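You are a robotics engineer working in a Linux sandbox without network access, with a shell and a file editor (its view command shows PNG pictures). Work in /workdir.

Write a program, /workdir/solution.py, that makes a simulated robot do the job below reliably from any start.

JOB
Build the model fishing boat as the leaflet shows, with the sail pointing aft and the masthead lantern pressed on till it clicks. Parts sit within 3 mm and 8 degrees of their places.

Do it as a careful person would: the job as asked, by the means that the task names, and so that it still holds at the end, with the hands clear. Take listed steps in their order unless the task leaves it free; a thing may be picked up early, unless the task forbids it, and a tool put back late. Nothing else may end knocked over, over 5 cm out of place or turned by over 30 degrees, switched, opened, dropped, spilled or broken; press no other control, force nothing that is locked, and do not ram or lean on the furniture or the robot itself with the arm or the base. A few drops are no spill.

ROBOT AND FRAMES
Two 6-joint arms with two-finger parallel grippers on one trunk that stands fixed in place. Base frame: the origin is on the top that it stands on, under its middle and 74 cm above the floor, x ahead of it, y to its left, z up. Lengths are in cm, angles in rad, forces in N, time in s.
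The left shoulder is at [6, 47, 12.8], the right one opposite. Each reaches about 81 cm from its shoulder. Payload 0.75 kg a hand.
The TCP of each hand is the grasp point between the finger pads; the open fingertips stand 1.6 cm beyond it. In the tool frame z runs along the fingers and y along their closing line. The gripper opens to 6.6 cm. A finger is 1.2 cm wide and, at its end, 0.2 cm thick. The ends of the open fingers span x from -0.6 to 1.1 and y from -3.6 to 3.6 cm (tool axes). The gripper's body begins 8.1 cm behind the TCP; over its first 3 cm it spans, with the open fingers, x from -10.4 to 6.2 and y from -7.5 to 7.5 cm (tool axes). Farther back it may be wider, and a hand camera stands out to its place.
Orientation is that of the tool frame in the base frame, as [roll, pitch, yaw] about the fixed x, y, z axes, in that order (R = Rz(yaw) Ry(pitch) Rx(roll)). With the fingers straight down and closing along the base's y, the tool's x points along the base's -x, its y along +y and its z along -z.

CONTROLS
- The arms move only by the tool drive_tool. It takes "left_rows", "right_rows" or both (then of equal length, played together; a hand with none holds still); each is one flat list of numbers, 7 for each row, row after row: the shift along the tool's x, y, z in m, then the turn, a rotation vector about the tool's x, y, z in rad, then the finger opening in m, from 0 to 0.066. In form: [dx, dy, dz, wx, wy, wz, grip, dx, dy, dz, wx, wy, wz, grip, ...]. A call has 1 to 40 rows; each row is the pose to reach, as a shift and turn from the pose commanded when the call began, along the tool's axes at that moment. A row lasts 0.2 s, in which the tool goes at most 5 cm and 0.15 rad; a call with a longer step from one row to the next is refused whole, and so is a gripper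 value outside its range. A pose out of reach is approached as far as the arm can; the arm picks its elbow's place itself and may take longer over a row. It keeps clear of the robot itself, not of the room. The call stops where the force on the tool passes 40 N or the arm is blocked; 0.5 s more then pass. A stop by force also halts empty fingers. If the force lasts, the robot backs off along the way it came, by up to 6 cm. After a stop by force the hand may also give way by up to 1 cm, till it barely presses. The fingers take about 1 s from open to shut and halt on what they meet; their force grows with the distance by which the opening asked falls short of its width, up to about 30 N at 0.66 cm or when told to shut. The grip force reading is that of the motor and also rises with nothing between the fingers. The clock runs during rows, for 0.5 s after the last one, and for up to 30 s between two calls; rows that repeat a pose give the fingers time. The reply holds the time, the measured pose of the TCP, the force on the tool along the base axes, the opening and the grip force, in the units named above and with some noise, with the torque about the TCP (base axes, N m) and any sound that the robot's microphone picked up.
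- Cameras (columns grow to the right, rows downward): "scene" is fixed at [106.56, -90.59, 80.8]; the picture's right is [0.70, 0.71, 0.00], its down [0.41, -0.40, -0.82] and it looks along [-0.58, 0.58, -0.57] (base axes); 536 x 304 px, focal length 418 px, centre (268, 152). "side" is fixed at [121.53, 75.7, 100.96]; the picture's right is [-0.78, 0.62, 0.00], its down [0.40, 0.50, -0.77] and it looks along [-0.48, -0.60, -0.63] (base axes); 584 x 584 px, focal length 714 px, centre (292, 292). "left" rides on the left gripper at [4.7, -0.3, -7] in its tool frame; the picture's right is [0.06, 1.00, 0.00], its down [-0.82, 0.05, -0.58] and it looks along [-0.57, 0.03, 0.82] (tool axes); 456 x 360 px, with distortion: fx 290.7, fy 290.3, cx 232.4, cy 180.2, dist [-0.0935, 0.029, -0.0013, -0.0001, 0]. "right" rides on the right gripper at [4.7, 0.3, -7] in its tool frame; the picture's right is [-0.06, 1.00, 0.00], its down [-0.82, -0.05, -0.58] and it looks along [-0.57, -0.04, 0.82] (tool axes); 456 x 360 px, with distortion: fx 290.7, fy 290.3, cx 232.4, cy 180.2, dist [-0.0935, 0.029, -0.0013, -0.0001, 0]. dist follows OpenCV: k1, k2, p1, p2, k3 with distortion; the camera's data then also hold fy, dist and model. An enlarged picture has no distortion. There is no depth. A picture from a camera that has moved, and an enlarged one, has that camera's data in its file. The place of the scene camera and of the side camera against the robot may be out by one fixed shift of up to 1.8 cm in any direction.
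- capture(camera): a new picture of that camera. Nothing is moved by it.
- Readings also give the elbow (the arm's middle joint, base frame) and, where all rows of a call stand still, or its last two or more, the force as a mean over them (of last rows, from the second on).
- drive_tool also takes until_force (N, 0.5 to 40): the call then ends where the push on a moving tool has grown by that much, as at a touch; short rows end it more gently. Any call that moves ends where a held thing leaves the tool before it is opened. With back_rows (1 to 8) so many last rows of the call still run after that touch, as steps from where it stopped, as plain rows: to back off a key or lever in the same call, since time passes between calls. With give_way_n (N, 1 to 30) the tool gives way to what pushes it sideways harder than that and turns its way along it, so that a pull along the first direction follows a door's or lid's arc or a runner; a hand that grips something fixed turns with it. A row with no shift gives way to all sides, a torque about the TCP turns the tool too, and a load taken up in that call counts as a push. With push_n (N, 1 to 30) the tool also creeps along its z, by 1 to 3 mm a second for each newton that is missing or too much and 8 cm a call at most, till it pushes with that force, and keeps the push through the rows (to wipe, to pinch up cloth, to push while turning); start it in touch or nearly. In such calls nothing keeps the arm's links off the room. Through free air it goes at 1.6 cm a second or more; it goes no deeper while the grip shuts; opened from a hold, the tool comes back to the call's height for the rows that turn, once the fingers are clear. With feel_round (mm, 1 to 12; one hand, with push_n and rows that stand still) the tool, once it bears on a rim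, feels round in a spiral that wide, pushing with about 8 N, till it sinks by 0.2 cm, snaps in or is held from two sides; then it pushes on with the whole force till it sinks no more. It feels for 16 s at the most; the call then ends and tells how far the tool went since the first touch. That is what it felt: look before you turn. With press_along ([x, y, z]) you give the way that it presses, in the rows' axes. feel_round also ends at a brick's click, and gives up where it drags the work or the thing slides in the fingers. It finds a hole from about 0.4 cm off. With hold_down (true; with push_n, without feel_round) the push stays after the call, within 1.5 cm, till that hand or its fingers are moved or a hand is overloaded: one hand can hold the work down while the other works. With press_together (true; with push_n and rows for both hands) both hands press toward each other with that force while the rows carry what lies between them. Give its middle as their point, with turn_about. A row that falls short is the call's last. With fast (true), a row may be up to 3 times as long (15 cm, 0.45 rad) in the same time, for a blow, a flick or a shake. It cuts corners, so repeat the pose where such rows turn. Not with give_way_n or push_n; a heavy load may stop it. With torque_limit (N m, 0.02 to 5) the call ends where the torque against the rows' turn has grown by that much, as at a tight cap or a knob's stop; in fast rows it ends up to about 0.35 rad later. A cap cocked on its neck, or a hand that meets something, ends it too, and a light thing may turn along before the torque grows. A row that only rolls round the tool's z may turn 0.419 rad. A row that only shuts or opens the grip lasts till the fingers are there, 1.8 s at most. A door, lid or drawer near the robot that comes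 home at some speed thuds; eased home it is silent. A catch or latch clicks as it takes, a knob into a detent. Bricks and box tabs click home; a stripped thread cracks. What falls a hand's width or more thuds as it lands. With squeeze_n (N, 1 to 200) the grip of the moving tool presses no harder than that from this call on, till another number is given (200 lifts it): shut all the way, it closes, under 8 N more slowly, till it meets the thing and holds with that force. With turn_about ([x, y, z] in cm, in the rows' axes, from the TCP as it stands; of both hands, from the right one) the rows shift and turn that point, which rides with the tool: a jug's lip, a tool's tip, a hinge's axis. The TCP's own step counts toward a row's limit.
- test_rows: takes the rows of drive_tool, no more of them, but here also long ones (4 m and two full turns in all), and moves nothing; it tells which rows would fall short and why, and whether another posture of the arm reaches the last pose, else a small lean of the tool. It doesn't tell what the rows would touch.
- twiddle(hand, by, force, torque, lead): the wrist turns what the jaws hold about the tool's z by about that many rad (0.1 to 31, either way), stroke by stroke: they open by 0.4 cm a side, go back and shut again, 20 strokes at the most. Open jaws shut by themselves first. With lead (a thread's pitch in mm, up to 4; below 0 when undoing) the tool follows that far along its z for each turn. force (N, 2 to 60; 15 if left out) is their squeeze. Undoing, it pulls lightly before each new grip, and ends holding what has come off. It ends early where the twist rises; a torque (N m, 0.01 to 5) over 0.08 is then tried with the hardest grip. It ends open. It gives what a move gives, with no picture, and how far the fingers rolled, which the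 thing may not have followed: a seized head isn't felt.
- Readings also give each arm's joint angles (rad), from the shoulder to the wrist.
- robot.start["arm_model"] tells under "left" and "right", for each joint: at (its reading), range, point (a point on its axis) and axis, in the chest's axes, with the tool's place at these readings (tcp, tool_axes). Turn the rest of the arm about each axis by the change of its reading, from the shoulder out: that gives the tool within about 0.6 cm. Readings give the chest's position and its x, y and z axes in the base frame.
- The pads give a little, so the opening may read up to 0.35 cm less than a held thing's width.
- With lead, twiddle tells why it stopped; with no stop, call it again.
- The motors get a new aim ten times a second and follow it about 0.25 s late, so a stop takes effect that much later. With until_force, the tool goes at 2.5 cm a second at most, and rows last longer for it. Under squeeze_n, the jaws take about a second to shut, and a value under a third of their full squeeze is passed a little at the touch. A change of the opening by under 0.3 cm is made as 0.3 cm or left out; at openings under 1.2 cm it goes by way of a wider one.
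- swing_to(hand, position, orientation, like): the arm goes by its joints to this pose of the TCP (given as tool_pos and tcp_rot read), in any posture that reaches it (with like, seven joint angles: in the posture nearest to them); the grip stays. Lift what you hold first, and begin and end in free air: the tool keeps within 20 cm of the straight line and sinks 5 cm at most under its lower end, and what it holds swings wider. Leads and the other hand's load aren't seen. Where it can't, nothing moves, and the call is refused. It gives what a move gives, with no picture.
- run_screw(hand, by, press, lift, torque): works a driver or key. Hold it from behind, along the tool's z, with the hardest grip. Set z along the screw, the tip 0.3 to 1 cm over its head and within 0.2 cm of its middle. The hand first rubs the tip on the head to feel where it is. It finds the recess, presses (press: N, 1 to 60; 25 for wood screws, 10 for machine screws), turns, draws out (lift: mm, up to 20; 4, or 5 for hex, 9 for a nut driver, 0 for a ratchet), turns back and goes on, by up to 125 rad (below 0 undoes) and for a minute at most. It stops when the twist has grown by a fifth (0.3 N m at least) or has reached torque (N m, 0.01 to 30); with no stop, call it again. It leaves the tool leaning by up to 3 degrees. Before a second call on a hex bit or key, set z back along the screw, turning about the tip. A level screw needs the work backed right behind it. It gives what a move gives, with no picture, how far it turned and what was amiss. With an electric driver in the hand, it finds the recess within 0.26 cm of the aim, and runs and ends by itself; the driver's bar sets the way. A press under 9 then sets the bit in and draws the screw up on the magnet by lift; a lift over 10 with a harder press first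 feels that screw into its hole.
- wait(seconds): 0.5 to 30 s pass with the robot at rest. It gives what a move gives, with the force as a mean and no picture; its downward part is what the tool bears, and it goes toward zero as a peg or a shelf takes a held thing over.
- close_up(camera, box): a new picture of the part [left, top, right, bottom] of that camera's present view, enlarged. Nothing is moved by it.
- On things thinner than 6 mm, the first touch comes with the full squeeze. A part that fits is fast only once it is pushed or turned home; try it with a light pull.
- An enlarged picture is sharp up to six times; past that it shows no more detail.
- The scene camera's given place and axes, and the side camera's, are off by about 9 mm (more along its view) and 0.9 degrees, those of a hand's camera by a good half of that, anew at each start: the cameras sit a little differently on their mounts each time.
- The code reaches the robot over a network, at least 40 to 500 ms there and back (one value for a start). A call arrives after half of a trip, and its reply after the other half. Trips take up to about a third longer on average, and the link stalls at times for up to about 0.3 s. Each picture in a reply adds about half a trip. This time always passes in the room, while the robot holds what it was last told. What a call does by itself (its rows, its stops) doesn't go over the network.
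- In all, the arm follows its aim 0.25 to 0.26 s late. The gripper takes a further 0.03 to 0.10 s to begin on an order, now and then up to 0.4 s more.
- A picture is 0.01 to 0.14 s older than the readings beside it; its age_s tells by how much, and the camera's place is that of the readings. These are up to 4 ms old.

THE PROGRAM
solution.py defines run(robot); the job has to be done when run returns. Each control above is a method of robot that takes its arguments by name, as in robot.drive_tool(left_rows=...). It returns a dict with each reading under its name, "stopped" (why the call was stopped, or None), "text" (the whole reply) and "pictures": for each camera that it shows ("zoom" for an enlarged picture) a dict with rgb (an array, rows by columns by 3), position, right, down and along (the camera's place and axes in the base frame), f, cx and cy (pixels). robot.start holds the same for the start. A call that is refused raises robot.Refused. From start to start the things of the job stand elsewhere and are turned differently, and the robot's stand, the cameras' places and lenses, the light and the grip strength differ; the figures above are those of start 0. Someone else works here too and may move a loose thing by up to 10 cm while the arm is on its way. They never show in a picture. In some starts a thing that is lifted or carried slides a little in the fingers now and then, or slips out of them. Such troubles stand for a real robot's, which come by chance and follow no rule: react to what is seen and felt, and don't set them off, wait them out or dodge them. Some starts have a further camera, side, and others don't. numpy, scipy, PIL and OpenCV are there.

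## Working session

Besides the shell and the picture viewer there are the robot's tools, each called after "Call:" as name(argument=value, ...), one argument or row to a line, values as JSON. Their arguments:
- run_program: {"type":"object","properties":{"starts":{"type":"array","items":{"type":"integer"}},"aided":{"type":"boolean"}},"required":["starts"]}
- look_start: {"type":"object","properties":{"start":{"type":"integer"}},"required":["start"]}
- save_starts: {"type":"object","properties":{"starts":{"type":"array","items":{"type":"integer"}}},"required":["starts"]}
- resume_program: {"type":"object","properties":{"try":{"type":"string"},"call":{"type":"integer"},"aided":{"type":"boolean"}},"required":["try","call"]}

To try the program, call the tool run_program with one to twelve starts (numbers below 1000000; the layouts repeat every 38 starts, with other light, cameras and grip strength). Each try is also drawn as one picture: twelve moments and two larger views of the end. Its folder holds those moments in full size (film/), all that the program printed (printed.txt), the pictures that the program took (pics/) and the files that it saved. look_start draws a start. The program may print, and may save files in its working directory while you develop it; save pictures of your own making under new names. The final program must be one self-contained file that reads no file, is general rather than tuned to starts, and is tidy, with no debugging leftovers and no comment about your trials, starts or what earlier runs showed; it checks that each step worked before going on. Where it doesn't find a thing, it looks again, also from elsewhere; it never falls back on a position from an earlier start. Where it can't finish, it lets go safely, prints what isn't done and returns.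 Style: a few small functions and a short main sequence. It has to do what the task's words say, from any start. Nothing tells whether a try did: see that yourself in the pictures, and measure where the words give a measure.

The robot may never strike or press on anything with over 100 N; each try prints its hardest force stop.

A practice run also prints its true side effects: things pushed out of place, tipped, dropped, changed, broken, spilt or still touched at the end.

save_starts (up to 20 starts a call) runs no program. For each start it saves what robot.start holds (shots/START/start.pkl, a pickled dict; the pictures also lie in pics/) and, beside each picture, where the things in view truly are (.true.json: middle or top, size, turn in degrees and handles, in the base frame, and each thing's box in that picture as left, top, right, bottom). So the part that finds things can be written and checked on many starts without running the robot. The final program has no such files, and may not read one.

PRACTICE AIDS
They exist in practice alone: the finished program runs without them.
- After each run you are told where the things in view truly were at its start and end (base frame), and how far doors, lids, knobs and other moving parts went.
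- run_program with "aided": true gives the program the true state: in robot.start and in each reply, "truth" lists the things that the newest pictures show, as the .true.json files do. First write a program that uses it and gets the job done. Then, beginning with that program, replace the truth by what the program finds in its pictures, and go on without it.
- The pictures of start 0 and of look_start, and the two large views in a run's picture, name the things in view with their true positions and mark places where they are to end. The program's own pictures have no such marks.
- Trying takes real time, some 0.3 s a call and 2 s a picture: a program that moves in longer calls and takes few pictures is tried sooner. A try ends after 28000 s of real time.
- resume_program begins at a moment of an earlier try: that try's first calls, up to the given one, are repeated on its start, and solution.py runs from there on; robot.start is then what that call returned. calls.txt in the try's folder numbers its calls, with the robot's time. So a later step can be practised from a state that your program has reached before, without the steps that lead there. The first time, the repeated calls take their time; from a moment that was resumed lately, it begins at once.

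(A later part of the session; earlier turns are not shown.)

```bash
cd /workdir && sed -n 1330,1917p solution.py
```

```text
    """Ways to get a part on its way, the most useful first: what to move, the arm, its plan or None, and the goal."""
    def to_seat(arm, source):
        return plan(bench, arm, part, source, seat, part.travel + 2)

    arms, seat, detours = bench.nearest_arms(part.place), bench.seat(part), []
    yield from ((part, arm, to_seat(arm, part.pose), None) for arm in arms)
    if part.name == "sail" and tilt_of(part.pose) > 45:
        for arm, abeam in itertools.product(arms, (seat @ at(yaw=90), seat @ at(yaw=-90))):
            yield part, arm, plan(bench, arm, part, part.pose, abeam, part.travel + 2), abeam
    for arm in (arm for arm in arms if plan(bench, arm, part, part.pose, part.pose, 4)):
        for goal in stopovers(bench, arm, part):
            way = plan(bench, arm, part, part.pose, goal, 2)
            if way and any(to_seat(other, goal) for other in arms):
                yield part, arm, way, goal
            elif norm(goal[:3, 3] - part.place) > 5:
                detours.append((part, arm, way, goal))
    yield from (detours[k] for k in bench.dice.permutation(len(detours)))
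    for other in sorted(bench.loose_parts(), key=lambda other: norm(other.middle - part.middle) - other.shape.radius):
        near = room(apply(part.pose, part.shape.samples)[None], [other], 3) < 3
        if near and other is not part and other.name not in bench.holders:
            goals = (goal for goal in stopovers(bench, arms[0], other) if norm(goal[:3, 3] - part.place) > 10)
            yield from ((other, arms[0], plan(bench, arms[0], other, other.pose, goal, 2), goal) for goal in goals)


def awkwardness(bench, part, hulls):
    """For each hull pose, a quick estimate of how hard the part's arm finds it to reach the part's seat."""
    arm, pitches = bench.nearest_arms(part.place)[0], np.arange(10, 55, 7)
    seat = part.seat if part.carrier == "hull" else bench.carrier(part).seat @ part.seat
    places = carried(hulls @ seat, np.array([(0, 0, part.heights[0])]))[:, 0]
    facing = spin("z", np.arctan2(*(places - arm.shoulder[:3, 3]).T[1::-1]))
    facing[:, :3, 3] = places
    joints = np.vstack([arm.joints_for(facing @ pointing((0, 0, 0), 0, pitch)) for pitch in pitches])
    costs = arm.strain(joints) + (LIMB_RADIUS + 2 - room(arm.limbs(joints), [bench.leaflet], LIMB_RADIUS + 2)) ** 2
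    return (costs.reshape(len(pitches), -1).T + slant(pitches)).min(1)


def crowding(bench, hulls, others, enough):
    """For each hull pose, a cost for coming nearer than enough to other things."""
    stand, _, sides = bench.hull.shape.solids[:3]
    rim = np.vstack([*np.linspace(stand[:4], np.roll(stand[:4], 1, 0), 4, endpoint=False), sides[20:]])
    gaps = np.concatenate([room(carried(some, rim), others, enough) for some in np.array_split(hulls, 60)])
    return (enough - gaps) ** 2


def berth_costs(bench, hulls):
    """For each hull pose, how hard it makes the remaining work. The bow has to point to the tray with its parts."""
    outermost = [part for part in bench.things() if part.name in ("funnel", "capstan", "foremast")]
    bow = np.sign(sum(part.seat[0, 3] * part.place[1] for part in outermost))
    yaws, costs = np.degrees(np.arctan2(bow * hulls[:, 1, 0], hulls[:, 0, 0])), np.full(len(hulls), np.inf)
    across = (abs(yaws - 84) < 21) & (abs(hulls[:, 1, 3]) < 9)
    costs[across] = sum(awkwardness(bench, part, hulls[across]) ** 2 for part in bench.loose_parts())
    return costs + 0.1 * (abs(yaws - 82) - 12).clip(0) + crowding(bench, hulls, bench.hemmed_in, 8)


def hull_grips(bench):
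    """The ways to grip the hatch frame that the parts on the hull leave room for: arm, grasp and width."""
    for heading, pitch in itertools.product((0, 90, 180, 270), (12, 20, 28, 35, 42, 50, 58)):
        grasp = HATCH @ pointing((0, 0, DECK_Z + 0.15 + pitch / 150), heading, pitch)
        width = 3.45 if heading % 180 else 4.45
        if hand_room(bench.hull.pose @ grasp[None], jaw_width(width), bench.boat(), 1) > 0.05:
            yield from ((arm, grasp, width) for arm in bench.arms)


def drag_costs(bench, arm, hands):
    """How awkward it is for the arm to drag the hull with the hand at each of these poses."""
    joints = arm.joints_for(hands)
    costs = arm.strain(joints)
    tall = [body for body in bench.things(*bench.boat()) if body.shape.top > DECK_Z]
    gaps, reached = np.zeros(len(hands)), costs < 3
    if reached.any():
        gaps[reached] = clearance(arm, joints[reached], OPEN, tall, sparse=7)
    return np.where(gaps > 0.7, costs + costs ** 2 + 0.3 * (2.5 - gaps) ** 2, np.inf)


def hull_move(bench):
    """The next drag, if any is needed, on the hull's cheapest way to a good berth: route, arm, grasp and width.

    The cost that remains is worked out for each grip on a grid of the hull's places and headings."""
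    (x, y), yaw = apply(bench.hull.pose @ HATCH, (0, 0, 0))[:2], yaw_of(bench.hull.pose)
    grid = lattice(x % 2 + np.arange(28, 72, 2), y % 2 + np.arange(-30, 30, 2), yaw + np.arange(-180, 180, 10))
    hulls = np.array([at(x, y, 0, yaw) for x, y, yaw in grid.reshape(-1, 3)]) @ inv(HATCH)
    cell = np.unravel_index(norm(grid - (x, y, yaw), axis=-1).argmin(), grid.shape[:3])
    crowd = crowding(bench, hulls, bench.things(*bench.boat()), 2.5).reshape(grid.shape[:3])
    free, grips = crowd < max(3, crowd[cell] + 0.01), list(hull_grips(bench))
    berths, tolls = np.full(crowd.shape, np.inf), np.full((len(grips), *crowd.shape), np.inf)
    berths[free] = berth_costs(bench, hulls[free.ravel()]) + 4 * crowd[free]
    for toll, (arm, grasp, width) in zip(tolls, grips):
        dragging = drag_costs(bench, arm, hulls[free.ravel()] @ grasp)
        toll[free] = 0.02 * (width - 3 + slant(180 - tilt_of(grasp)) + 2 * dragging + crowd[free])
    holding, resting = tolls + berths, berths
    for _ in range(40):
        holding = tolls + np.minimum(resting, minimum_filter(holding, (1, 3, 3, 3), mode="nearest"))
        resting = np.minimum(berths, 0.8 + (holding + 3 * tolls).min(0, initial=np.inf))
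    if resting[cell] == berths[cell]:
        return None
    k, way = (holding + 3 * tolls)[:, *cell].argmin(), [grid[cell]]
    while holding[k][cell] < tolls[k][cell] + resting[cell]:
        near = itertools.product(*(range(max(i - 1, 0), min(i + 2, n)) for i, n in zip(cell, crowd.shape)))
        cell = min(near, key=lambda other: holding[k][other])
        way.append(grid[cell])
    way = [way[0], *np.add(way[1:], way[:-1]) / 2, way[-1]]
    return np.array([at(x, y, 0, yaw) for x, y, yaw in way]) @ inv(HATCH), *grips[k]


# ---------------------------------------------------------------- looking with the hand cameras

def look_over(bench, arm, place, swing=0, pitch=20):
    """Takes a hand camera to where it looks down on a place. False if the arm cannot get there."""
    heading, back = arm.heading(place) + swing, (22 - place[2]) * np.tan(np.radians(pitch + 20))
    stations = [pointing(apply(at(*place[:2], 0, heading), (-back - more, 0, 22)), heading, pitch)
                for more in (0, 3, 6, 9, 12, 15, -5, -10, -15)]
    joints = arm.joints_for(np.array(stations))
    usable = (arm.strain(joints) < 2) & (clearance(arm, joints, OPEN, bench.bodies(arm.hand), enough=5) > 4)
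    if usable.any():
        make_way(bench, arm)
        arm.grip = OPEN
        travel(bench, arm, stations[usable.argmax()], margin=4)
    return usable.any()


def find_mount(arm, view):
    """Finds how a hand camera sits, from the fingers in its view. False if they are not made out."""
    given, fits = arm.camera.local, []
    for depth in np.linspace(-1.5, 1.5, 5):
        arm.camera.local = given @ at(z=depth)
        search(view, [arm.hand], [arm.hand], {arm.camera: loose(0.6, 0.002)}, 60)
        fit = Fit([view], [arm.hand], [arm.hand], {arm.camera: loose(0.6, 0.006)}, 0.4, [given])
        fits.append((fit.support(), arm.camera.local))
    support, arm.camera.local = best_of(fits + [(0.72, given)])
    return arm.camera.local is not given


def find_hand(bench, arm, view):
    """Finds where a hand truly is from what its camera shows of the table."""
    expected, slack = arm.hand.pose, {arm.hand: loose(1.0, 0.06)}
    search(view, bench.things(), bench.bodies(), slack, 50, np.arange(-6, 7, 2))
    fit = Fit([view], bench.things(), bench.bodies(), slack, 0.6, [expected])
    if fit.support() > 0.55:
        arm.learn(fit.covariance[arm.hand])
    else:
        arm.hand.local = expected


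def calibrate(bench, arm):
    """Measures an arm's errors in a few postures."""
    tray = bench.trays[bench.arms.index(arm)]
    for body, swing, pitch in ((tray, 0, 5), (tray, 50, 20), (tray, -50, 20), (bench.hull, 15, 25),
                               (tray, 25, 30), (tray, -25, 10)):
        if len(arm.sightings) >= 4 or not look_over(bench, arm, body.middle, swing, pitch):
            continue
        view = bench.view(arm.camera)
        if arm.sightings or find_mount(arm, view):
            find_hand(bench, arm, view)
    if len(arm.sightings) < 2:
        raise Trouble(f"the {arm.side} hand's camera does not make out the table")


def survey(bench):
    """Finds everything on the table and calibrates both arms."""
    for arm in bench.arms:
        arm.swing_home()
    for body in bench.things():
        body.local = None
    find_parts(bench, find_furnishings(bench))
    for arm in bench.arms:
        calibrate(bench, arm)


def onlookers(bench, arm):
    """The cameras that watch an arm work on the boat. The other hand's camera stands in for a missing side camera."""
    if len(bench.cameras) > 1:
        return bench.cameras
    other = next(other for other in bench.arms if other is not arm)
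    if norm(turn_of(inv(other.lookout) @ other.hand.pose)) > 0.2:
        travel(bench, other, other.lookout)
        find_hand(bench, other, bench.view(other.camera))
    return bench.cameras + [other.camera]


def look(bench, arm, thing, slack, cameras=(), spread=0.25):
    """Measures the hand, a thing and its neighbours in new pictures from the hand's camera and these others."""
    views = [bench.view(arm.camera)] + bench.close_ups(thing.middle, thing.shape.radius + 2, cameras)
    near = [body for body in bench.things(bench.leaflet) if norm(body.middle - thing.middle) < body.shape.radius + 10]
    slacks = {body: resting(bench, body, 0.05 if body is bench.hull else 0.02) for body in near if body is not thing}
    slacks |= {view.camera.chain()[-1]: loose(0.06 if view.camera.parent else 0.02, 0) for view in views[1:]}
    slacks |= {arm.hand: loose(0.2, 0.005), arm.pinch if thing is arm.load else thing: slack}
    before = {body: body.local for body in slacks}
    fit = Fit(views, bench.things(bench.leaflet) + [arm.hand], bench.bodies(), slacks, spread)
    missing = bench.hull if fit.refutes(bench.hull, 150) else thing if fit.support(thing) < 0.5 else None
    if missing:
        for body in slacks:
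            body.local = before[body]
        raise Trouble(f"the {missing.name} is not seen where it should be")
    arm.learn(fit.covariance[arm.hand])


def suspects(bench, part, overviews):
    """Places where whole views of the table show something new in a part's colours, the likeliest first."""
    grid, evidence = bench.relief(0.5, part), 0
    for view in overviews:
        view.compare(bench.earlier, view)
        pixels = np.float32(view.project(grid + (0, 0, min(part.shape.radius / 2, 1.3))))
        for alike in resemblance(view, view.rgb, part, bench.others(part)).values():
            novel = view.changed * alike
            evidence += cv2.remap(novel, pixels, None, cv2.INTER_LINEAR) / (300 + novel.sum())
    evidence = cv2.GaussianBlur(evidence * (grid[..., 2] < 14), (0, 0), 0.7 * part.shape.radius + 0.5)
    peaks = evidence == maximum_filter(evidence, int(3 * part.shape.radius) + 7)
    return grid[peaks][np.argsort(-evidence[peaks])[:4]]


def examine(bench, part, place, overviews=()):
    """Looks closely for a part near a place, with a hand camera too if need be. Returns the find's merit and pose."""
    make_way(bench)
    arm, radius = bench.nearest_arms(place)[0], 1.5 * part.shape.radius + 3.5
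    views = bench.close_ups(place + (0, 0, 1), radius)
    for view, overview in itertools.product(views, overviews):
        if view.camera is overview.camera:
            view.compare(bench.earlier, overview)
    found = tumble(bench, part, views, place) if len(views) > 1 else (0.0, None)
    if found[0] < CONVINCING and look_over(bench, arm, place, pitch=10):
        views += bench.close_ups(place + (0, 0, 1), radius, [arm.camera])
        found = tumble(bench, part, views, place) if views else found
    return found


def sweep(bench, part, by_hand):
    """The places where something looks most like a part, in enlarged views of the whole table."""
    places = [tray.place + (0, 0, TRAY_Z) for tray in bench.trays] + [bench.hull.place + (0, 0, DECK_Z)]
    finds = []
    for place in places + [np.array([x, y, 0.0]) for y in range(-50, 51, 25) for x in (32, 56)]:
        arm = bench.nearest_arms(place)[0]
        cameras = [arm.camera] if by_hand and look_over(bench, arm, place, pitch=10) else bench.cameras
        views = bench.close_ups(place, 18, cameras)
        finds.append(best_of(seek(bench, part, part.period, views, place, rest) for rest in rests(part)))
    return [apply(found, part.shape.middle) for merit, found in sorted(finds, key=lambda find: -find[0])[:4] if merit]


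def vacant(bench, part, where):
    """Whether a part could be at this pose without being inside another thing."""
    others = [body for body in bench.others(part) if body not in (bench.carrier(part), *bench.holders.values())]
    return room(apply(where, part.shape.centres)[None], others, 1)[0] > 0


def sightings(bench, part, last):
    """Ever wider searches for a part that was last at this pose; each gives its find's merit and pose."""
    finds = []
    for guess in [last] * (last is not None) + [bench.seat(part)]:
        views = bench.close_ups(apply(guess, part.shape.middle), part.shape.radius + 2)
        support, found = match(bench, part, views, guess)
        finds.append((CONVINCING * (support / 0.66) ** 2, found))
        yield finds[-1]
    overviews = bench.overviews()
    for place in suspects(bench, part, overviews):
        finds.append(examine(bench, part, place, overviews))
        yield finds[-1]
    for by_hand in (False, True):
        make_way(bench)
        for place in sweep(bench, part, by_hand):
            finds.append(examine(bench, part, place))
            yield finds[-1]
        yield best_of((merit and merit * CONVINCING / PLAUSIBLE * vacant(bench, part, found), found)
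                      for merit, found in finds)


def find_part(bench, part):
    """Finds a part again, wherever and however it has come to rest."""
    last, part.parent = None if part.local is None else part.pose, None
    part.local = None
    make_way(bench)
    for merit, found in sightings(bench, part, last):
        part.local = found if merit > CONVINCING else None
        if part.local is not None:
            return part.ride_on(bench.carrier(part) if bench.seated(part) else None)
    raise Trouble(f"the {part.name} is not to be found")


def inspect(bench):
    """Measures the boat with the arms away. A part that does not show in its place counts as loose again."""
    make_way(bench)
    parts = [part for part in bench.parts.values() if bench.hull in part.chain()]
    slack = {bench.hull: level(0.3, 0.02)} | {part: loose(0.05, 0.02) for part in parts}
    views = [view for x in (-8, 7) for view in bench.close_ups(apply(bench.hull.pose, (x, 0, 12)), 11)]
    fit = Fit(views, list(slack), bench.bodies(), slack, 0.25)
    for part in parts:
        if fit.refutes(part, support=0.38):
            part.ride_on(None)


def take_stock(bench):
    """Finds again the trays and the loose parts that no longer show where they were."""
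    make_way(bench)
    views = [view for body in (*bench.trays, bench.hull) for view in bench.close_ups(body.place + (0, 0, 3), 16)]
    shown = bench.trays + bench.loose_parts()
    fit = Fit(views, shown, bench.bodies(), {body: level(0.02, 0.002) for body in shown}, 0.1)
    for body in shown:
        if fit.refutes(body, 25):
            with contextlib.suppress(Trouble):
                (find_again if body in bench.trays else find_part)(bench, body)


# ---------------------------------------------------------------- handling

def take_hold(bench, arm, thing, grasp, width):
    """Brings the fingers to a grasp on a resting thing, by sight, and shuts them."""
    slack = resting(bench, thing, 0.2) if tilt_of(thing.pose) < 3 else loose(0.2, 0.05)
    above = apply(thing.pose, thing.shape.corners)[:, 2].max() - apply(thing.pose @ grasp, FINGERTIPS)[2]
    make_way(bench, arm)
    arm.grip = jaw_width(width)
    travel(bench, arm, at(z=max(3, above + 1.2)) @ thing.pose @ grasp)
    look(bench, arm, thing, slack, bench.cameras, 0.4)
    arm.move(at(z=0.4) @ thing.pose @ grasp)
    look(bench, arm, thing, slack)
    arm.creep(thing.pose @ grasp, FINGERTIPS, 0.1)
    arm.set_grip(0)
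    if not -0.65 < arm.opening - width < 0.2:
        raise arm.mishap(f"the fingers did not get the {thing.name}")
    arm.load, arm.pinch.local = thing, pose(FINGERTIPS)
    thing.ride_on(arm.pinch)
    look(bench, arm, thing, loose(0.1, 0.03))


def let_go(arm, carrier=None):
    """Relaxes the arm and opens the fingers."""
    arm.follow([arm.joints] * 2, push=0)
    if arm.load:
        arm.load.ride_on(carrier)
    arm.load = None
    arm.set_grip(jaw_width(arm.opening))


def rise(arm, height):
    arm.move(at(z=height) @ arm.hand.pose, 1.2)


def berth_hull(bench):
    """Slides the hull by its hatch frame towards where both arms reach the seats of their parts."""
    take_stock(bench)
    make_way(bench)
    bench.earlier = bench.overviews()
    move = hull_move(bench)
    bench.hull_moves_left = bench.hull_moves_left - 1 if move else 0
    if move:
        route, arm, grasp, width = move
        take_hold(bench, arm, bench.hull, grasp, width)
        arm.follow(arm.glide(arm.joints_for(route @ grasp), 1.1), push=-2)
        let_go(arm)
        travel(bench, arm, arm.home, lift=7)
        find_again(bench, bench.hull)


def pick(bench, part):
    """Picks up a part, or a neighbour that is in its way, with a grasp that also suits the place where it goes."""
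    for thing, arm, way, arm.stopover in transfers(bench, part):
        if way:
            take, grasp, width = way
            thing.local, thing.parent, bench.hemmed_in = take @ inv(grasp), None, []
            bench.earlier[len(bench.cameras):] = bench.overviews()
            on_boat = norm(bench.offset(thing)[:2, 3]) < 1
            take_hold(bench, arm, thing, grasp, width)
            return rise(arm, 3.5 + thing.travel * on_boat)
    bench.hemmed_in, bench.hull_moves_left = [part] if part.middle[2] < DECK_Z else [], 2
    raise Trouble(f"the {part.name} is out of reach")


def reaches(bench, arm, goal, height):
    """Whether the arm can lower its load to a goal. Of the load's alike turns the easiest then counts as its own."""
    hands = [goal @ turn @ inv(arm.held) for turn in arm.load.alike]
    hand = easiest(arm, hands, height, jaw_width(arm.opening), bench.bodies(arm.hand, arm.load), HOPELESS + 3, -0.15)[1]
    if hand is not None:
        arm.load.local = inv(hand @ arm.pinch.local) @ goal
    return hand is not None


def set_down(bench, arm):
    """Puts the load down where it can be gripped anew: in a free place, or turned on its own seat."""
    part, seat = arm.load, arm.load.seat
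    goals = itertools.chain([arm.stopover], stopovers(bench, arm, part, grounded(part, part.pose)))
    goal = next((goal for goal in goals if goal is not None and reaches(bench, arm, at(z=0.2) @ goal, 2)), None)
    if goal is None:
        raise Trouble(f"there is nowhere to put the {part.name} down")
    if goal[2, 3] > DECK_Z - 0.5:
        part.seat = seat @ at(yaw=90 * round(yaw_of(inv(bench.seat(part)) @ goal) / 90))
        try:
            return place(bench, arm, part)
        finally:
            part.seat = seat
    travel(bench, arm, at(z=2) @ goal @ inv(arm.held))
    arm.move(goal @ inv(arm.held), 0.5, push=1)
    let_go(arm)
    rise(arm, 4)


def over_seat(bench, arm, height):
    """The hand pose that holds the load this high over its seat."""
    return bench.seat(arm.load) @ at(z=height) @ inv(arm.held)


def watch(bench, arm, shift=0.05, turn=0.02):
    """Measures the load against its seat, and returns how high over it it is."""
    look(bench, arm, arm.load, loose(shift, turn), onlookers(bench, arm), max(0.2, 2 * shift))
    return bench.offset(arm.load)[2, 3]


def dab(bench, arm, part):
    """Dabs the part down until it sinks onto its seat, correcting the aim by what each miss shows."""
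    def gap(height):
        return difference(bench.seat(part) @ at(z=part.travel + height), part.pose)

    foot, up = arm.held[:3, 3], np.eye(6)[2]
    arm.shift(gap(0.35) * (0.8, 0.8, 1, 0.8, 0.8, 0.8), foot, 5)
    stroke = gap(-0.55) * (0.5, 0.5, 1, 0.5, 0.5, 0.5)
    for _ in range(5):
        arm.shift(stroke, foot, 8)
        if watch(bench, arm) < part.travel - 0.2:
            return True
        arm.shift(gap(0) * (0.65, 0.65, 0, 0, 0, 0.5) + 1.5 * up, foot, 4)
        stroke = gap(-0.85) * up
    return False


def bear_down(bench, arm, part, point):
    """Presses ever harder on a seated part with a point of the hand, keeping the mast upright, until it clicks."""
    upright = apply(bench.seat(bench.carrier(part)) @ part.seat @ inv(part.pose) @ arm.hand.pose, point)
    relaxed, push, height = arm.aim, arm.push, arm.hand.place[2]
    while not arm.clicked and arm.push < 46 and arm.hand.place[2] > height - 0.6:
        gap = upright - apply(arm.hand.pose, point)
        if norm(gap[:2]) > 0.8 or norm(arm.reply[arm.side + "_contact_force"]) > 37:
            break
        arm.shift(np.r_[0.6 * gap[:2], 0, 0, 0, 0], point, 4, push=2)
    arm.drive(np.linspace(arm.aim, relaxed, 8))
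    arm.push = push


def place(bench, arm, part):
    """Puts the held part on its seat and lets go."""
    travel(bench, arm, over_seat(bench, arm, part.travel + 2))
    watch(bench, arm, 0.25, 0.06)
    arm.move(over_seat(bench, arm, part.travel + 1))
    watch(bench, arm)
    if not dab(bench, arm, part):
        return rise(arm, 2.5)
    for push in (2, 5, 8):
        arm.move(over_seat(bench, arm, 0), 0.6, push)
        if watch(bench, arm, 0.1) < 0.18 + 0.1 * part.clicks:
            break
    else:
        raise arm.mishap(f"the {part.name} does not go down")
    offset = bench.offset(part)
    if bench.awaits_click(part):
        bear_down(bench, arm, part, FINGERTIPS)
    let_go(arm, bench.carrier(part))
    part.local = part.seat @ offset
    rise(arm, 3)
    look(bench, arm, part, loose(0.1, 0.03), onlookers(bench, arm))


def press_home(bench, part):
    """Presses with shut fingers on top of a seated part that has not clicked yet."""
    edge = FINGERTIPS + (0.3, 0, 0)
    touches = [pointing((0, 0, part.shape.top), yaw, pitch) @ pose(FINGERTIPS - edge)
               for yaw in range(0, 360, 12) for pitch in (10, 20, 30)]
    ways = [(*easiest(arm, part.pose @ touches, 3, 0, bench.things(part)), arm) for arm in bench.arms]
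    _, hand, arm = min(ways, key=lambda way: way[0])
    if hand is None:
        raise Trouble(f"the {part.name} is out of reach")
    touch = inv(part.pose) @ hand
    make_way(bench, arm)
    travel(bench, arm, at(z=2.5) @ hand)
    look(bench, arm, part, loose(0.05, 0.02), onlookers(bench, arm))
    arm.set_grip(0)
    arm.move(at(z=0.8) @ part.pose @ touch)
    arm.creep(at(z=0.4) @ part.pose @ touch, edge, 0.1)
    arm.shift(difference(part.pose @ touch @ pose(edge), arm.hand.pose @ pose(edge)) * (0.5, 0.5, 1, 0, 0, 0), edge, 6)
    bear_down(bench, arm, part, edge)
    rise(arm, 3)
    arm.set_grip(OPEN)
    look(bench, arm, part, loose(0.1, 0.03), onlookers(bench, arm))


# ---------------------------------------------------------------- the job

def advance(bench, part):
    """Takes the next step towards having a part in its place."""
    arm = bench.laden_arm()
    if arm and arm.load is part and reaches(bench, arm, bench.seat(part), part.travel + 2):
        place(bench, arm, part)
    elif arm:
        set_down(bench, arm)
    elif part.local is None:
        find_part(bench, part)
    elif bench.seated(part) and bench.awaits_click(part):
        press_home(bench, part)
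    elif bench.hull_moves_left:
        berth_hull(bench)
    else:
        pick(bench, part)


def refit_load(bench, arm):
    """Finds how the load sits after it may have slid or turned in the fingers. False if it is not made out."""
    views = [bench.view(arm.camera)] + bench.close_ups(arm.load.middle, arm.load.shape.radius + 3)
    before, slack, fits = arm.pinch.local, {arm.pinch: [0.4, 0.1, 0.4, 0.05, 0.2, 0.05]}, []
    slides = (0, 0), (0, 0.8), (0, -0.8), (0.6, 0.3), (-0.6, 0.3)
    for (x, z), turn in itertools.product(slides, (0, 0.15, -0.15, 0.4, -0.4)):
        arm.pinch.local = before @ pose((x, 0, z), (0, turn, 0))
        fits.append((Fit(views, [arm.load], bench.bodies(), slack, 0.4).support(), arm.pinch.local))
    support, arm.pinch.local = best_of(fits + [(0.58, before)])
    return arm.pinch.local is not before


def withdraw(bench, arm):
    """Takes an arm up and home from wherever it is. It keeps a part that it holds."""
    if arm.load in (None, bench.hull) or arm.opening < 0.5:
        let_go(arm)
    if not arm.at_home:
        travel(bench, arm, arm.home, lift=np.clip(22 - arm.hand.place[2], 4, 14))
    arm.swing_home()


def recover(bench, part):
    """After trouble, draws the arms back and finds out anew where the hull and the parts are."""
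    for arm in bench.arms:
        withdraw(bench, arm)
    find_again(bench, bench.hull)
    arm = bench.laden_arm()
    if arm and not refit_load(bench, arm):
        set_down(bench, arm)
    if not bench.laden_arm():
        find_part(bench, part)
        inspect(bench)
        take_stock(bench)


def persist(bench, step, remedy, finished):
    """Takes steps until finished, with a remedy after each one that runs into trouble."""
    troubles, troubled = [], False
    for _ in range(40):
        try:
            if not troubled and finished():
                return
            (remedy if troubled else step)()
            troubled = False
        except (Trouble, bench.robot.Refused, np.linalg.LinAlgError) as trouble:
            print("Trouble:", trouble)
            troubles, troubled = troubles + [str(trouble)], True
            if troubles.count(str(trouble)) > 4:
                break
    raise Trouble(troubles[-1] if troubles else "no try succeeds")


def mount(bench, parts):
    """Works on the first of these parts that is not in its place, until all are."""
    def due():
        return next((part for part in parts if not bench.done(part)), None)

    persist(bench, lambda: advance(bench, due()), lambda: recover(bench, due() or parts[-1]), lambda: not due())


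def stand_clear(bench):
    """Puts down whatever is held and takes both arms home."""
    def step():
        for arm in bench.arms:
            withdraw(bench, arm)
            if arm.load:
                arm.stopover = None
                set_down(bench, arm)

    persist(bench, step, step, lambda: all(arm.at_home and not arm.load for arm in bench.arms))


def build(bench):
    persist(bench, lambda: survey(bench), lambda: None, lambda: all(len(arm.sightings) > 1 for arm in bench.arms))
    parts = list(bench.parts.values())
    for count in range(len(parts)):
        mount(bench, parts[:count + 1])
    inspect(bench)
    mount(bench, parts)


def run(robot):
    bench = Bench(robot)
    for stage in (build, stand_clear):
        try:
            stage(bench)
        except Trouble as trouble:
            print("Giving up:", trouble)
    left = [part.name for part in bench.parts.values() if not bench.done(part)]
    print("Not done: " + ", ".join(left) if left else "The boat is built.")
```

```bash
cd /workdir && cat src/e_arm.py
```

```text
# ---------------------------------------------------------------- the arms

UPPER_ARM, FOREARM, WRIST, LIMB_RADIUS = 30.59, 30.0, 19.97, 3.0
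JOINT_RANGE = np.array([(-2.9, -1.5, 0.33, -2.6, 0.12, -2.9), (2.9, 1.37, 2.8, 2.6, 2.1, 2.9)])
JOINT_STIFFNESS = np.array([4300, 26500, 22700, 7800, 3700, 1040])  # N cm / rad
FINGERTIPS = np.array([0.4, 0, 1.59])
OPEN = 6.6


class Trouble(Exception):
    """A step did not go as it should."""


def spin(axis, angles):
    T = np.tile(np.eye(4), np.shape(angles) + (1, 1))
    i, j = {"y": (2, 0), "z": (0, 1)}[axis]
    T[..., i, i] = T[..., j, j] = np.cos(angles)
    T[..., j, i], T[..., i, j] = np.sin(angles), -np.sin(angles)
    return T


def links(joints):
    """Elbow, wrist and tool poses from the shoulder. At all joints zero the arm points straight up."""
    q = np.moveaxis(joints, -1, 0)
    elbow = spin("z", q[0]) @ spin("y", q[1]) @ at(z=UPPER_ARM)
    wrist = elbow @ spin("y", q[2]) @ at(z=FOREARM)
    return elbow, wrist, wrist @ spin("z", q[3]) @ spin("y", q[4]) @ spin("z", q[5]) @ at(z=WRIST)


def joint_angles(tool):
    """The inverse of links, elbow up. For a pose out of reach the arm is stretched out towards it."""
    x, y, z = np.moveaxis(tool[..., :3, 3] - WRIST * tool[..., :3, 2], -1, 0)
    stretch = (x * x + y * y + z * z - UPPER_ARM ** 2 - FOREARM ** 2) / (2 * UPPER_ARM * FOREARM)
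    waist, bend = np.arctan2(y, x), np.arccos(np.clip(stretch, -1, 0.985))
    lean = np.arctan2(np.hypot(x, y), z) - np.arctan2(FOREARM * np.sin(bend), UPPER_ARM + FOREARM * np.cos(bend))
    M = spin("y", -lean - bend) @ spin("z", -waist) @ tool
    return np.stack([waist, lean, bend, np.arctan2(M[..., 1, 2], M[..., 0, 2]), np.arccos(M[..., 2, 2].clip(-1, 1)),
                     np.arctan2(M[..., 2, 1], -M[..., 2, 0])], -1)


def pointing(tips, heading, pitch):
    """The tool pose with its fingertips at tips, pitched from straight down towards heading (degrees)."""
    return at(*tips, heading) @ spin("y", np.radians(180 - pitch)) @ pose(-FINGERTIPS)


class Arm:
    """One arm. It learns how its readings differ from the truth and how far each joint trails its aim."""

    ERRORS = np.array([0.9] * 3 + [0.012] * 3 + [0.015, 0.008, 0.012, 0.05, 0.05, 0.05] + [0.1] * 3 + [0.006] * 3)

    def __init__(self, robot, side):
        self.robot, self.side = robot, side
        self.shoulder = pose(np.add(robot.start["arm_model"][side]["point"][1], robot.start["chest position"]))
        self.errors, self.sightings, self.remainder = np.zeros(18), [], np.eye(4)
        self.rising, self.trim, self.push, self.clicked = np.ones(6, int), np.zeros((2, 6)), 0.0, False
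        self.hand, self.grip, self.opening = Body(side + " hand"), OPEN, None
        self.load, self.stopover, self.mishaps = None, None, []
        self.read(robot.start)
        self.aim = self.joints
        self.camera = Body(side, local=inv(self.reading) @ camera_pose(robot.start["pictures"][side]), parent=self.hand)
        self.pinch = Body("pinch", local=pose(FINGERTIPS), parent=self.hand)
        tips = self.shoulder[:3, 3] * (1, 1.12, 1) + (26, 0, 12)
        self.home, self.lookout = pointing(tips, 0, 10), pointing(tips * (1.1, 0.93, 1), -81 * np.sign(tips[1]), 46)

    def read(self, reply):
        self.reply = reply
        self.clicked |= any(sound in str(reply.get("heard")) for sound in ("click", "snap"))
        turn = Rotation.from_euler("xyz", reply[self.side + "_tcp_rot"]).as_rotvec()
        self.reading = pose(reply[self.side + "_tool_pos"], turn)
        self.joints = joint_angles(inv(self.shoulder) @ self.reading)
        self.hand.local = self.hand_at(self.joints)
        if reply[self.side + "_gripper_width"] != self.opening:
            self.opening = reply[self.side + "_gripper_width"]
            self.hand.shape = hand_shape(self.opening)

    @property
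    def held(self):
        """The pose of the load in the hand."""
        return self.pinch.local @ self.load.local

    @property
    def at_home(self):
        return norm(self.hand.place - self.home[:3, 3]) < 8

    def heading(self, place):
        return np.degrees(np.arctan2(*(place - self.shoulder[:3, 3])[1::-1]))

    def frames(self, errors):
        """The true pose of the shoulder, the joints' offsets and the hand's offset that these errors stand for."""
        return self.shoulder @ pose(errors[:3], errors[3:6]), errors[6:12], pose(errors[12:15], errors[15:])

    def model(self, joints, errors):
        base, offsets, tool = self.frames(errors)
        return base @ links(joints + offsets)[2] @ tool

    def hand_at(self, joints):
        return self.model(joints, self.errors) @ self.remainder

    def joints_for(self, hand):
        base, offsets, tool = self.frames(self.errors)
        return joint_angles(inv(base) @ hand @ inv(tool @ self.remainder)) - offsets

    def strain(self, joints):
        """How awkward these joint positions are; infinite outside the joints' range."""
        inside = ((joints > JOINT_RANGE[0]) & (joints < JOINT_RANGE[1])).all(-1)
        _, _, bend, twist, wrist, roll = np.moveaxis(joints, -1, 0)
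        cost = 9 * (0.85 - bend).clip(0) ** 2 + 0.5 * twist ** 2 + 40 * (0.4 - wrist).clip(0) ** 2 + 0.1 * roll ** 2
        cost = cost + sum(1.5 * (norm(joints - other, axis=-1) < 0.25) for other in self.mishaps)
        return np.where(inside, cost, np.inf)

    def mishap(self, text, joints=None):
        """Trouble that makes the arm prefer other postures to this one, or to its present one."""
        self.mishaps.append(self.joints if joints is None else joints)
        return Trouble(text)

    def limbs(self, joints):
        """Points along the middle of the upper arm, which is cranked backwards, the elbow and the forearm."""
        base, offsets, _ = self.frames(self.errors)
        elbow, wrist, _ = (base @ link for link in links(joints + offsets))
        upper = np.vstack([np.linspace((-1.8, 0, -21.5), (-5.8, 0, -1.2), 8), (0, 3, 0), (0, -3, 0)])
        return np.hstack([carried(elbow, upper), carried(wrist, np.linspace((0, 0, -FOREARM), (0, 0, 0), 11))])

    def learn(self, covariance):
        """Takes the hand's present pose, which was just fitted to pictures, as a measurement."""
        weight = np.linalg.cholesky(inv(covariance + np.diag([0.06] * 3 + [0.002] * 3) ** 2)).T
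        elsewhere = [sighting for sighting in self.sightings if norm(sighting[0] - self.joints) > 0.05]
        self.sightings = elsewhere + [(self.joints, self.hand.pose, weight)]
        joints, seen, weights = map(np.array, zip(*self.sightings))

        def misfit(scaled):
            hands = self.model(joints, scaled * self.ERRORS)
            gaps = np.c_[(hands - seen)[:, :3, 3], Rotation.from_matrix((hands @ inv(seen))[:, :3, :3]).as_rotvec()]
            return np.r_[(weights @ gaps[:, :, None]).ravel(), scaled]

        solution = least_squares(misfit, self.errors / self.ERRORS, loss="soft_l1", f_scale=2, ftol=1e-3)
        self.errors = solution.x * self.ERRORS
        self.remainder = inv(self.model(self.joints, self.errors)) @ self.hand.pose

    def lags(self, joints):
        """How far each joint's aim has to lie beyond where it is to rest: when falling, and when rising."""
        out = norm(links(joints)[1][:2, 3]) - 50
        return np.array([(-2, -33 - 0.76 * out, -14, -2, -5, -2), (2, -5 - 0.22 * out, -3, 3, 1, 2)]) / 1000 + self.trim

    def lag(self, joints):
        return self.lags(joints)[self.rising, range(6)]

    def jacobian(self, joints, point):
        """Shift and turn of a point of the hand (rows) for each joint's turn (columns)."""
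        *moved, still = self.hand_at(joints + 0.001 * np.eye(7, 6)) @ pose(point)
        return np.array([difference(T, still) for T in moved]).T / 0.001

    def follow(self, path, push=None):
        """Drives through these joint positions, one to a row: in free air, or ending with a downward push (N)."""
        aims, farthest = [], self.joints
        for joints, self.push in zip(path, np.linspace(self.push, push or 0, len(path) + 1)[1:]):
            going = abs(joints - farthest) > 0.0025
            self.rising = np.where(going, joints > farthest, self.rising)
            farthest = np.where(going | ((joints > farthest) == self.rising), joints, farthest)
            give = self.push and self.push * self.jacobian(joints, FINGERTIPS)[2] / JOINT_STIFFNESS
            aims.append(joints + self.lag(joints) - give)
        for first in range(0, len(aims), 40):
            self.drive(aims[first:first + 40])
        if push is None:
            shortfall = (path[-1] - self.joints).clip(-0.015, 0.015)
            self.trim[self.rising, range(6)] += 0.3 * (np.ptp(path, axis=0) > 0.006) * shortfall

    def drive(self, aims):
        """Sends these aims for the joints. The wrist quivers meanwhile, since the arm ignores very small steps."""
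        quiver = np.resize([0, 0.014], len(aims))[::-1, None] * np.eye(6)[5]
        steps = inv(links(self.aim)[2]) @ links(aims + quiver)[2]
        rows = [float(value) for step in steps for value in (*step[:3, 3] / 100, *turn_of(step), self.grip / 100)]
        self.read(self.robot.drive_tool(**{self.side + "_rows": rows}))
        self.aim = aims[-1]
        if self.reply["stopped"] or "hand out of reach" in self.reply["text"]:
            self.aim, self.push = self.joints, 0.0
            reason = self.reply["stopped"] or "the arm is at the end of its range"
            raise self.mishap(reason.split(";")[0].split(": ")[-1])

    def shift(self, gap, point, rows=3, push=0):
        """Moves a point of the hand a little, sparing the sticky shoulder, and pushes down by so much more (N)."""
        weights, jacobian = 1 / np.array([0.01, 0.01, 0.02, 0.01, 0.01, 0.005]), self.jacobian(self.joints, point)
        effect = weights[:, None] * jacobian
        ease = np.array([0.001, 1e-5, 0.01, 0.01, 0.01, 0.02])
        step = np.linalg.solve(effect.T @ effect + np.diag(ease ** -2), effect.T @ (weights * gap))
        step -= push * jacobian[2] / JOINT_STIFFNESS
        self.push += push
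        self.drive(self.aim + step * np.minimum(np.arange(1, rows + 1) / (rows - 2), 1)[:, None])

    def creep(self, hand, point, tolerance):
        """Edges a point of the hand to where this pose has it, going by the readings."""
        for tries in range(8):
            gap = difference(hand @ pose(point), self.hand.pose @ pose(point))
            note("   creep", gap * UNITS)
            if norm(gap[:2]) < tolerance and abs(gap[2]) < 0.13 and abs(gap[5]) < tolerance / 4:
                return
            if tries > 3 and norm(gap[:3]) > 0.5:
                raise self.mishap(f"something is in the way of the {self.side} hand")
            self.shift(0.6 * gap.clip(-0.6, 0.6), point)

    def glide(self, waypoints, speed=3.0):
        """Joint positions from here through the waypoints, at most speed cm apart, easing in and out."""
        waypoints = np.array([self.joints, *waypoints])
        changes = abs(np.diff(waypoints, axis=0))
        lengths = np.maximum(norm(changes * (75, 75, 45, 0, 0, 0), axis=1), 28 * changes.sum(1))
        along = np.r_[0, np.cumsum(lengths + 1e-6)]
        rows = int(np.ceil(along[-1] / speed)) + 3
        pace = np.minimum(np.minimum(np.arange(1, rows + 1) / 2, np.arange(rows, 0, -1) ** 1.5 / 8), 1)
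        marks = np.cumsum(pace) / pace.sum() * along[-1]
        return np.array([np.interp(marks, along, column) for column in waypoints.T]).T

    def move(self, hand, speed=1.0, push=None):
        """Takes the hand to this pose in a straight line."""
        step, turn = difference(hand, self.hand.pose), pose(-self.hand.place) @ self.hand.pose
        line = [pose(self.hand.place + k * step[:3], k * step[3:]) @ turn for k in np.linspace(0, 1, 7)[1:]]
        waypoints = self.joints_for(np.array(line))
        if abs(np.diff([self.joints, *waypoints], axis=0)).max() > 0.5:
            raise self.mishap(f"the {self.side} wrist would have to flip over")
        path = self.glide(waypoints, speed)
        self.follow([*path, path[-1]], push)

        self.grip = min(opening, OPEN)
        self.drive([self.aim] * 2)

    def swing_home(self):
        """Goes home in a way that leaves no doubt about the arm's aim."""
        place, turn = self.home[:3, 3].tolist(), Rotation.from_matrix(self.home[:3, :3]).as_euler("xyz").tolist()
        self.read(self.robot.swing_to(hand=self.side, position=place, orientation=turn, like=[0, 0, 0, 1.5, 0, 1.5, 0]))
        self.aim, self.push = joint_angles(inv(self.shoulder) @ self.home), 0.0
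```

```bash
cd /workdir && cat dev/hook.py && cat mk.sh && cat dev/clicks.py && sed -n 255,345p solution.py && ls runs | tail -40 && df -h /workdir | tail -1
```

```text
# ---- development hook
import os, pickle, time, traceback
cv2.setNumThreads(1)
np.set_printoptions(precision=2, suppress=True, linewidth=200)
UNITS = np.array([1, 1, 1, 57.3, 57.3, 57.3])
_print = print; _T0 = time.time(); _N = [0, 0, 0]; _TRUTH = {}
_LOG = open("notes.txt", "w", buffering=1)
def note(*a):
    _N[2] += a[0] == "TROUBLE"
    _print(f"[{_N[0]} {time.time()-_T0:.0f} {time.process_time():.0f}]", *[round(float(x), 2) if isinstance(x, (float, np.floating)) else "[" + " ".join(f"{v:.2f}".replace("0.", ".", int(abs(v) < .995)) for v in x) + "]" if isinstance(x, (np.ndarray, tuple)) and np.ndim(x) == 1 else x for x in a], file=_LOG)
class _Rec:
    def __init__(s, robot):
        s._r = robot; s.start = robot.start if robot.start.get("time_s", 9) < 1 else _resume()["start"]; s.Refused = robot.Refused; s._f = open("stream.pkl", "wb"); pickle.dump(("start", {}, robot.start), s._f)
    def __getattr__(s, name):
        def call(**kw):
            if os.path.exists("/workdir/tmp/abort") or os.path.exists("abort"): raise KeyboardInterrupt
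            if _N[2] > 9 or time.time() - _T0 > 4800: note("WATCHDOG"); raise KeyboardInterrupt
            r = getattr(s._r, name)(**kw); _N[0] += 1
            q = dict(r); q["pictures"] = {k: dict(p, rgb=cv2.imencode(".png", p["rgb"])[1]) for k, p in r.get("pictures", {}).items()}
            pickle.dump((name, kw, dict(q, pictures={}) if os.path.exists("/workdir/tmp/light") else q), s._f); s._f.flush()
            for t in r.get("truth") or []: _TRUTH[t["name"]] = t
            extra = [l for l in r["text"].splitlines() if l and not l.startswith(("time_s", "left_", "right_", "chest", "stops so far", "left joints allow", "right joints allow"))]
            if extra and not r.get("pictures"): note("TEXT", name, extra)
            return r
        return call
def _draw(view, outs, scale=1.5):
    im = cv2.resize(view.rgb[:, :, ::-1].astype(np.uint8), None, fx=scale, fy=scale, interpolation=cv2.INTER_CUBIC)
    for o in outs:
        if o.view is view:
            for p, s in zip(o.pixels()[0], o.support):
                cv2.circle(im, tuple(np.int32(((p + .5) * scale - .5) * 16)), 10, (0, 255, 0) if s > .4 else (255, 0, 255), -1, cv2.LINE_AA, 4)
    return cv2.resize(im, (int(im.shape[1] * 540 / im.shape[0]), 540), interpolation=cv2.INTER_AREA)
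_fit_init = Fit.__init__
def _fit(self, views, *a, **k):
    _fit_init(self, views, *a, **k); _N[1] += 1
    if views: cv2.imwrite(f"fit_{_N[0]:04d}_{_N[1]:03d}.jpg", np.hstack([_draw(v, self.outlines) for v in views[:4]]), [1, 88])
Fit.__init__ = _fit
def _all(b): return [b.hull, b.leaflet, *b.trays, *b.holders.values(), *b.parts.values(), *b.cameras, *(x for a in b.arms for x in (a.hand, a.camera)), None]
_KEYS = "errors sightings remainder rising trim push grip aim reply".split()
def _resume(): return pickle.load(open("/workdir/tmp/resume_%s.pkl" % os.getcwd().split("start")[-1], "rb"))
def checkpoint(b, name):
    A = _all(b); note("CHECKPOINT", name)
    if os.path.exists("/workdir/tmp/stop") or name == globals().get("_UNTIL"): raise KeyboardInterrupt
    pickle.dump(dict(start=b.robot.start, n=_N[0], moves=b.hull_moves_left, bodies=[(x.local, A.index(x.parent)) for x in A[:-1]], arms=[{k: getattr(a, k) for k in _KEYS} for a in b.arms]), open(f"state_{_N[0]}.pkl", "wb"))
def restore(b):
    if b.robot._r.start.get("time_s", 9) < 1: return False
    S = _resume(); A = _all(b); _N[0] = S["n"]; b.hull_moves_left = S.get("moves", 0)
    for a, d in zip(b.arms, S["arms"]): a.__dict__.update(d); a.read(a.reply)
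    for x, (local, k) in zip(A, S["bodies"]): x.local, x.parent = local, A[k]
    return True
_run = run
def run(robot):
    try: _run(_Rec(robot))
    except KeyboardInterrupt: pass
    except Exception: note(traceback.format_exc()); print(traceback.format_exc()[-200:])
    note("end")
if os.path.exists("/workdir/tmp/sabotage.py"): exec(open("/workdir/tmp/sabotage.py").read())
#!/bin/bash
cd /workdir; cat src/*.py dev/hook.py > solution.py; [ -n "$1" ] && echo "_UNTIL = '$1'" >> solution.py; python -c "import ast;ast.parse(open('solution.py').read())"
import glob,re,numpy as np
for d in sorted(glob.glob('runs/0[23]*/notes.txt')):
    L=open(d).read().splitlines(); seq=[];out=[]
    for l in L:
        m=re.search(r'\] press ([\d.]+) \[(.*?)\] \[(.*?)\]',l)
        if m:
            p=float(m[1]); f=eval(m[3]); 
            if seq and p<seq[-1][0]: out.append(f'no@{seq[-1][0]:.0f}/{max(s[1] for s in seq):.0f}'); seq=[]
            seq.append((p,f[2]))
        elif 'heard' in l and ('snap' in l or 'click' in l):
            out.append(f'CLICK@{seq[-1][0]:.0f}/{seq[-1][1]:.0f}' if seq else 'CLICK early'); seq=[]
    if out: print(d[5:-10],*out,end=' | ')
        for x in (-1.3, 0, 1.3):
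            solids += on_wall(block(0.99, 1.08, 0, 0.03, DARK, x, 1.825), 90 + 90 * k, 2.0)
        for x in (-0.9, 0.9):
            solids += on_wall(block(1.38, 1.08, 0, 0.03, DARK, x, 1.825), 90 * k, 2.305)
    return solids


def roof_solids():
    return (block(6.6, 5.39, 0, 1.14, RED) + rod(0.5, 1.14, 2.28, WOOD, -1.5, bevel=0.1)
            + rod(0.25, 1.14, 2.1, WOOD, 2.1, 1.7, 0.1) + rod(0.25, 1.14, 2.1, WOOD, 2.1, -1.7, 0.1))


def side_lantern_solids(colour):
    return rod(0.705, 0, 0.265, BRASS) + lathe([(0.685, 0.265), (0.685, 1.475), (0.39, 1.8)], colour)


def lifebuoy_solids():
    return lathe([(1.3, 0), (1.5, 0.19), (1.5, 0.81), (1.3, 1.0)], ORANGE) + rod(0.62, -0.004, 1.004, ORANGE)


def funnel_solids():
    return rod(1.2, 0, 5.16, YELLOW) + rod(1.212, 3.99, 5.05, DARK) + rod(0.94, 5, 5.164, DARK)


def sail_solids():
    cloth = [(-0.4, 3.25), (-0.4, 9.44), (-3.0, 8.0), (-5.19, 3.65)]
    return (block(1, 1, 0, 1.8, WOOD) + rod(0.605, 1.8, 11.15, WOOD, bevel=0.12)
            + on_wall(loft(ring(cloth, -0.18), ring(cloth, 0.18), RUST), 0, 0))


def hatch_solids():
    return (block(2.55, 3.55, 0, 0.73, BROWN) + block(3.56, 4.54, 0.73, 1.76, BLUE)
            + block(0.4, 4.6, 1.76, 1.86, BLUE, -1) + block(0.4, 4.6, 1.76, 1.86, BLUE, 1))


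def capstan_solids():
    return lathe([(1.195, 0), (1.195, 1.32), (0.9, 1.6), (0.9, 1.9), (1.195, 2.18), (1.1, 2.6)], DARK)


def foremast_solids():
    return rod(0.605, 0, 8.1, WOOD, bevel=0.05) + rod(0.35, 8.1, 11.95, WOOD, bevel=0.15)


def barrel_solids():
    return rod(1.31, 0, 1.33, WHITE) + rod(1.32, 0.5, 0.86, BLUE) + rod(0.37, -0.004, 1.334, DARK)


def masthead_solids():
    return lathe([(0.805, 0), (0.805, 1.45), (0.33, 2.05)], BRASS) + rod(0.815, 0.46, 1.29, CREAM)


class Part(Body):
    """A part of the boat.

    It belongs at seat on the body named carrier and slides down by travel to get there. It looks
    the same after a turn by period degrees (0: round). The fingertips take it at one of heights,
    across widths (along its y, then along its x)."""

    def __init__(self, name, solids, carrier, seat, travel, period, heights, widths):
        super().__init__(name, Shape(solids, striped=name == "lifebuoy"))
        self.carrier, self.seat, self.travel, self.period = carrier, at(*seat), travel, period
        self.heights, self.widths = heights, widths
        self.alike = [at(yaw=yaw) for yaw in range(0, 360, period or 12)]
        self.clicks = name == "masthead lantern"


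def kit():
    """The parts in the leaflet's order. The hull's x points to the bow and its y to port."""
    return [
        Part("cabin", cabin_solids(), "hull", (-4.5, 0, DECK_Z), 6.1, 180, (1.1,), (5.0, 6.0)),
        Part("wheelhouse", wheelhouse_solids(), "hull", (-4.5, 0, 8.6), 3.7, 180, (1.3,), (4.0, 4.6)),
        Part("roof", roof_solids(), "hull", (-4.5, 0, 11.4), 0.9, 360, (0.6,), (5.4,)),
        Part("red lantern", side_lantern_solids(RED), "roof", (2.1, 1.7, 1.2), 0.9, 0, (0.9,), (1.4,)),
        Part("green lantern", side_lantern_solids(GREEN), "roof", (2.1, -1.7, 1.2), 0.9, 0, (0.9,), (1.4,)),
        Part("lifebuoy", lifebuoy_solids(), "roof", (-1.5, 0, 1.2), 1.1, 0, (0.5,), (3.0,)),
        Part("funnel", funnel_solids(), "hull", (-9.9, 0, DECK_Z), 1.6, 0, (3.2, 4.2), (2.4,)),
        Part("sail", sail_solids(), "hull", (-13.4, 0, DECK_Z), 1.8, 360, (10.1, 2.5), (1.2,)),
        Part("hatch cover", hatch_solids(), "hull", (2.4, 0, 6.3), 0.7, 180, (1.25,), (4.6, 3.6)),
        Part("capstan", capstan_solids(), "hull", (11.5, 0, DECK_Z), 1.1, 0, (0.9,), (2.4,)),
        Part("foremast", foremast_solids(), "hull", (7.4, 0, DECK_Z), 1.8, 0, (6.8, 4.5), (1.2,)),
        Part("barrel", barrel_solids(), "foremast", (0, 0, 8.05), 3.95, 0, (0.65,), (2.6,)),
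        Part("masthead lantern", masthead_solids(), "foremast", (0, 0, 11.15), 0.85, 0, (0.7,), (1.6,)),
    ]


@functools.cache
def hand_shape(opening):
    """The gripper in the tool frame. Only the ends of the fingers are exact enough to be traced."""
    solids = block(4.4, 15, -12, -7.6, DARK, outlined=False) + block(5.6, 4.8, -14.5, -9, DARK, -7.6, outlined=False)
    solids += block(6, 6, -22, -12, DARK, outlined=False)
    for k in (1, -1):
027_start108
027_start116
027_start148
027_start237
027_start91
027_start95
028_start108
028_start116
028_start148
028_start237
028_start91
028_start95
029_start192
029_start195
029_start201
029_start202
029_start203
029_start227
030_start192
030_start202
030_start203
030_start243
030_start258
030_start264
031_start30408
031_start41056
031_start52083
031_start63104
031_start74126
031_start85147
032_start110000
032_start137019
032_start164039
032_start191023
032_start218009
032_start245028
032_start272010
033_start137019
034_start137019
035_start137019
/dev/vda        252G   14G   68G  17% /
```

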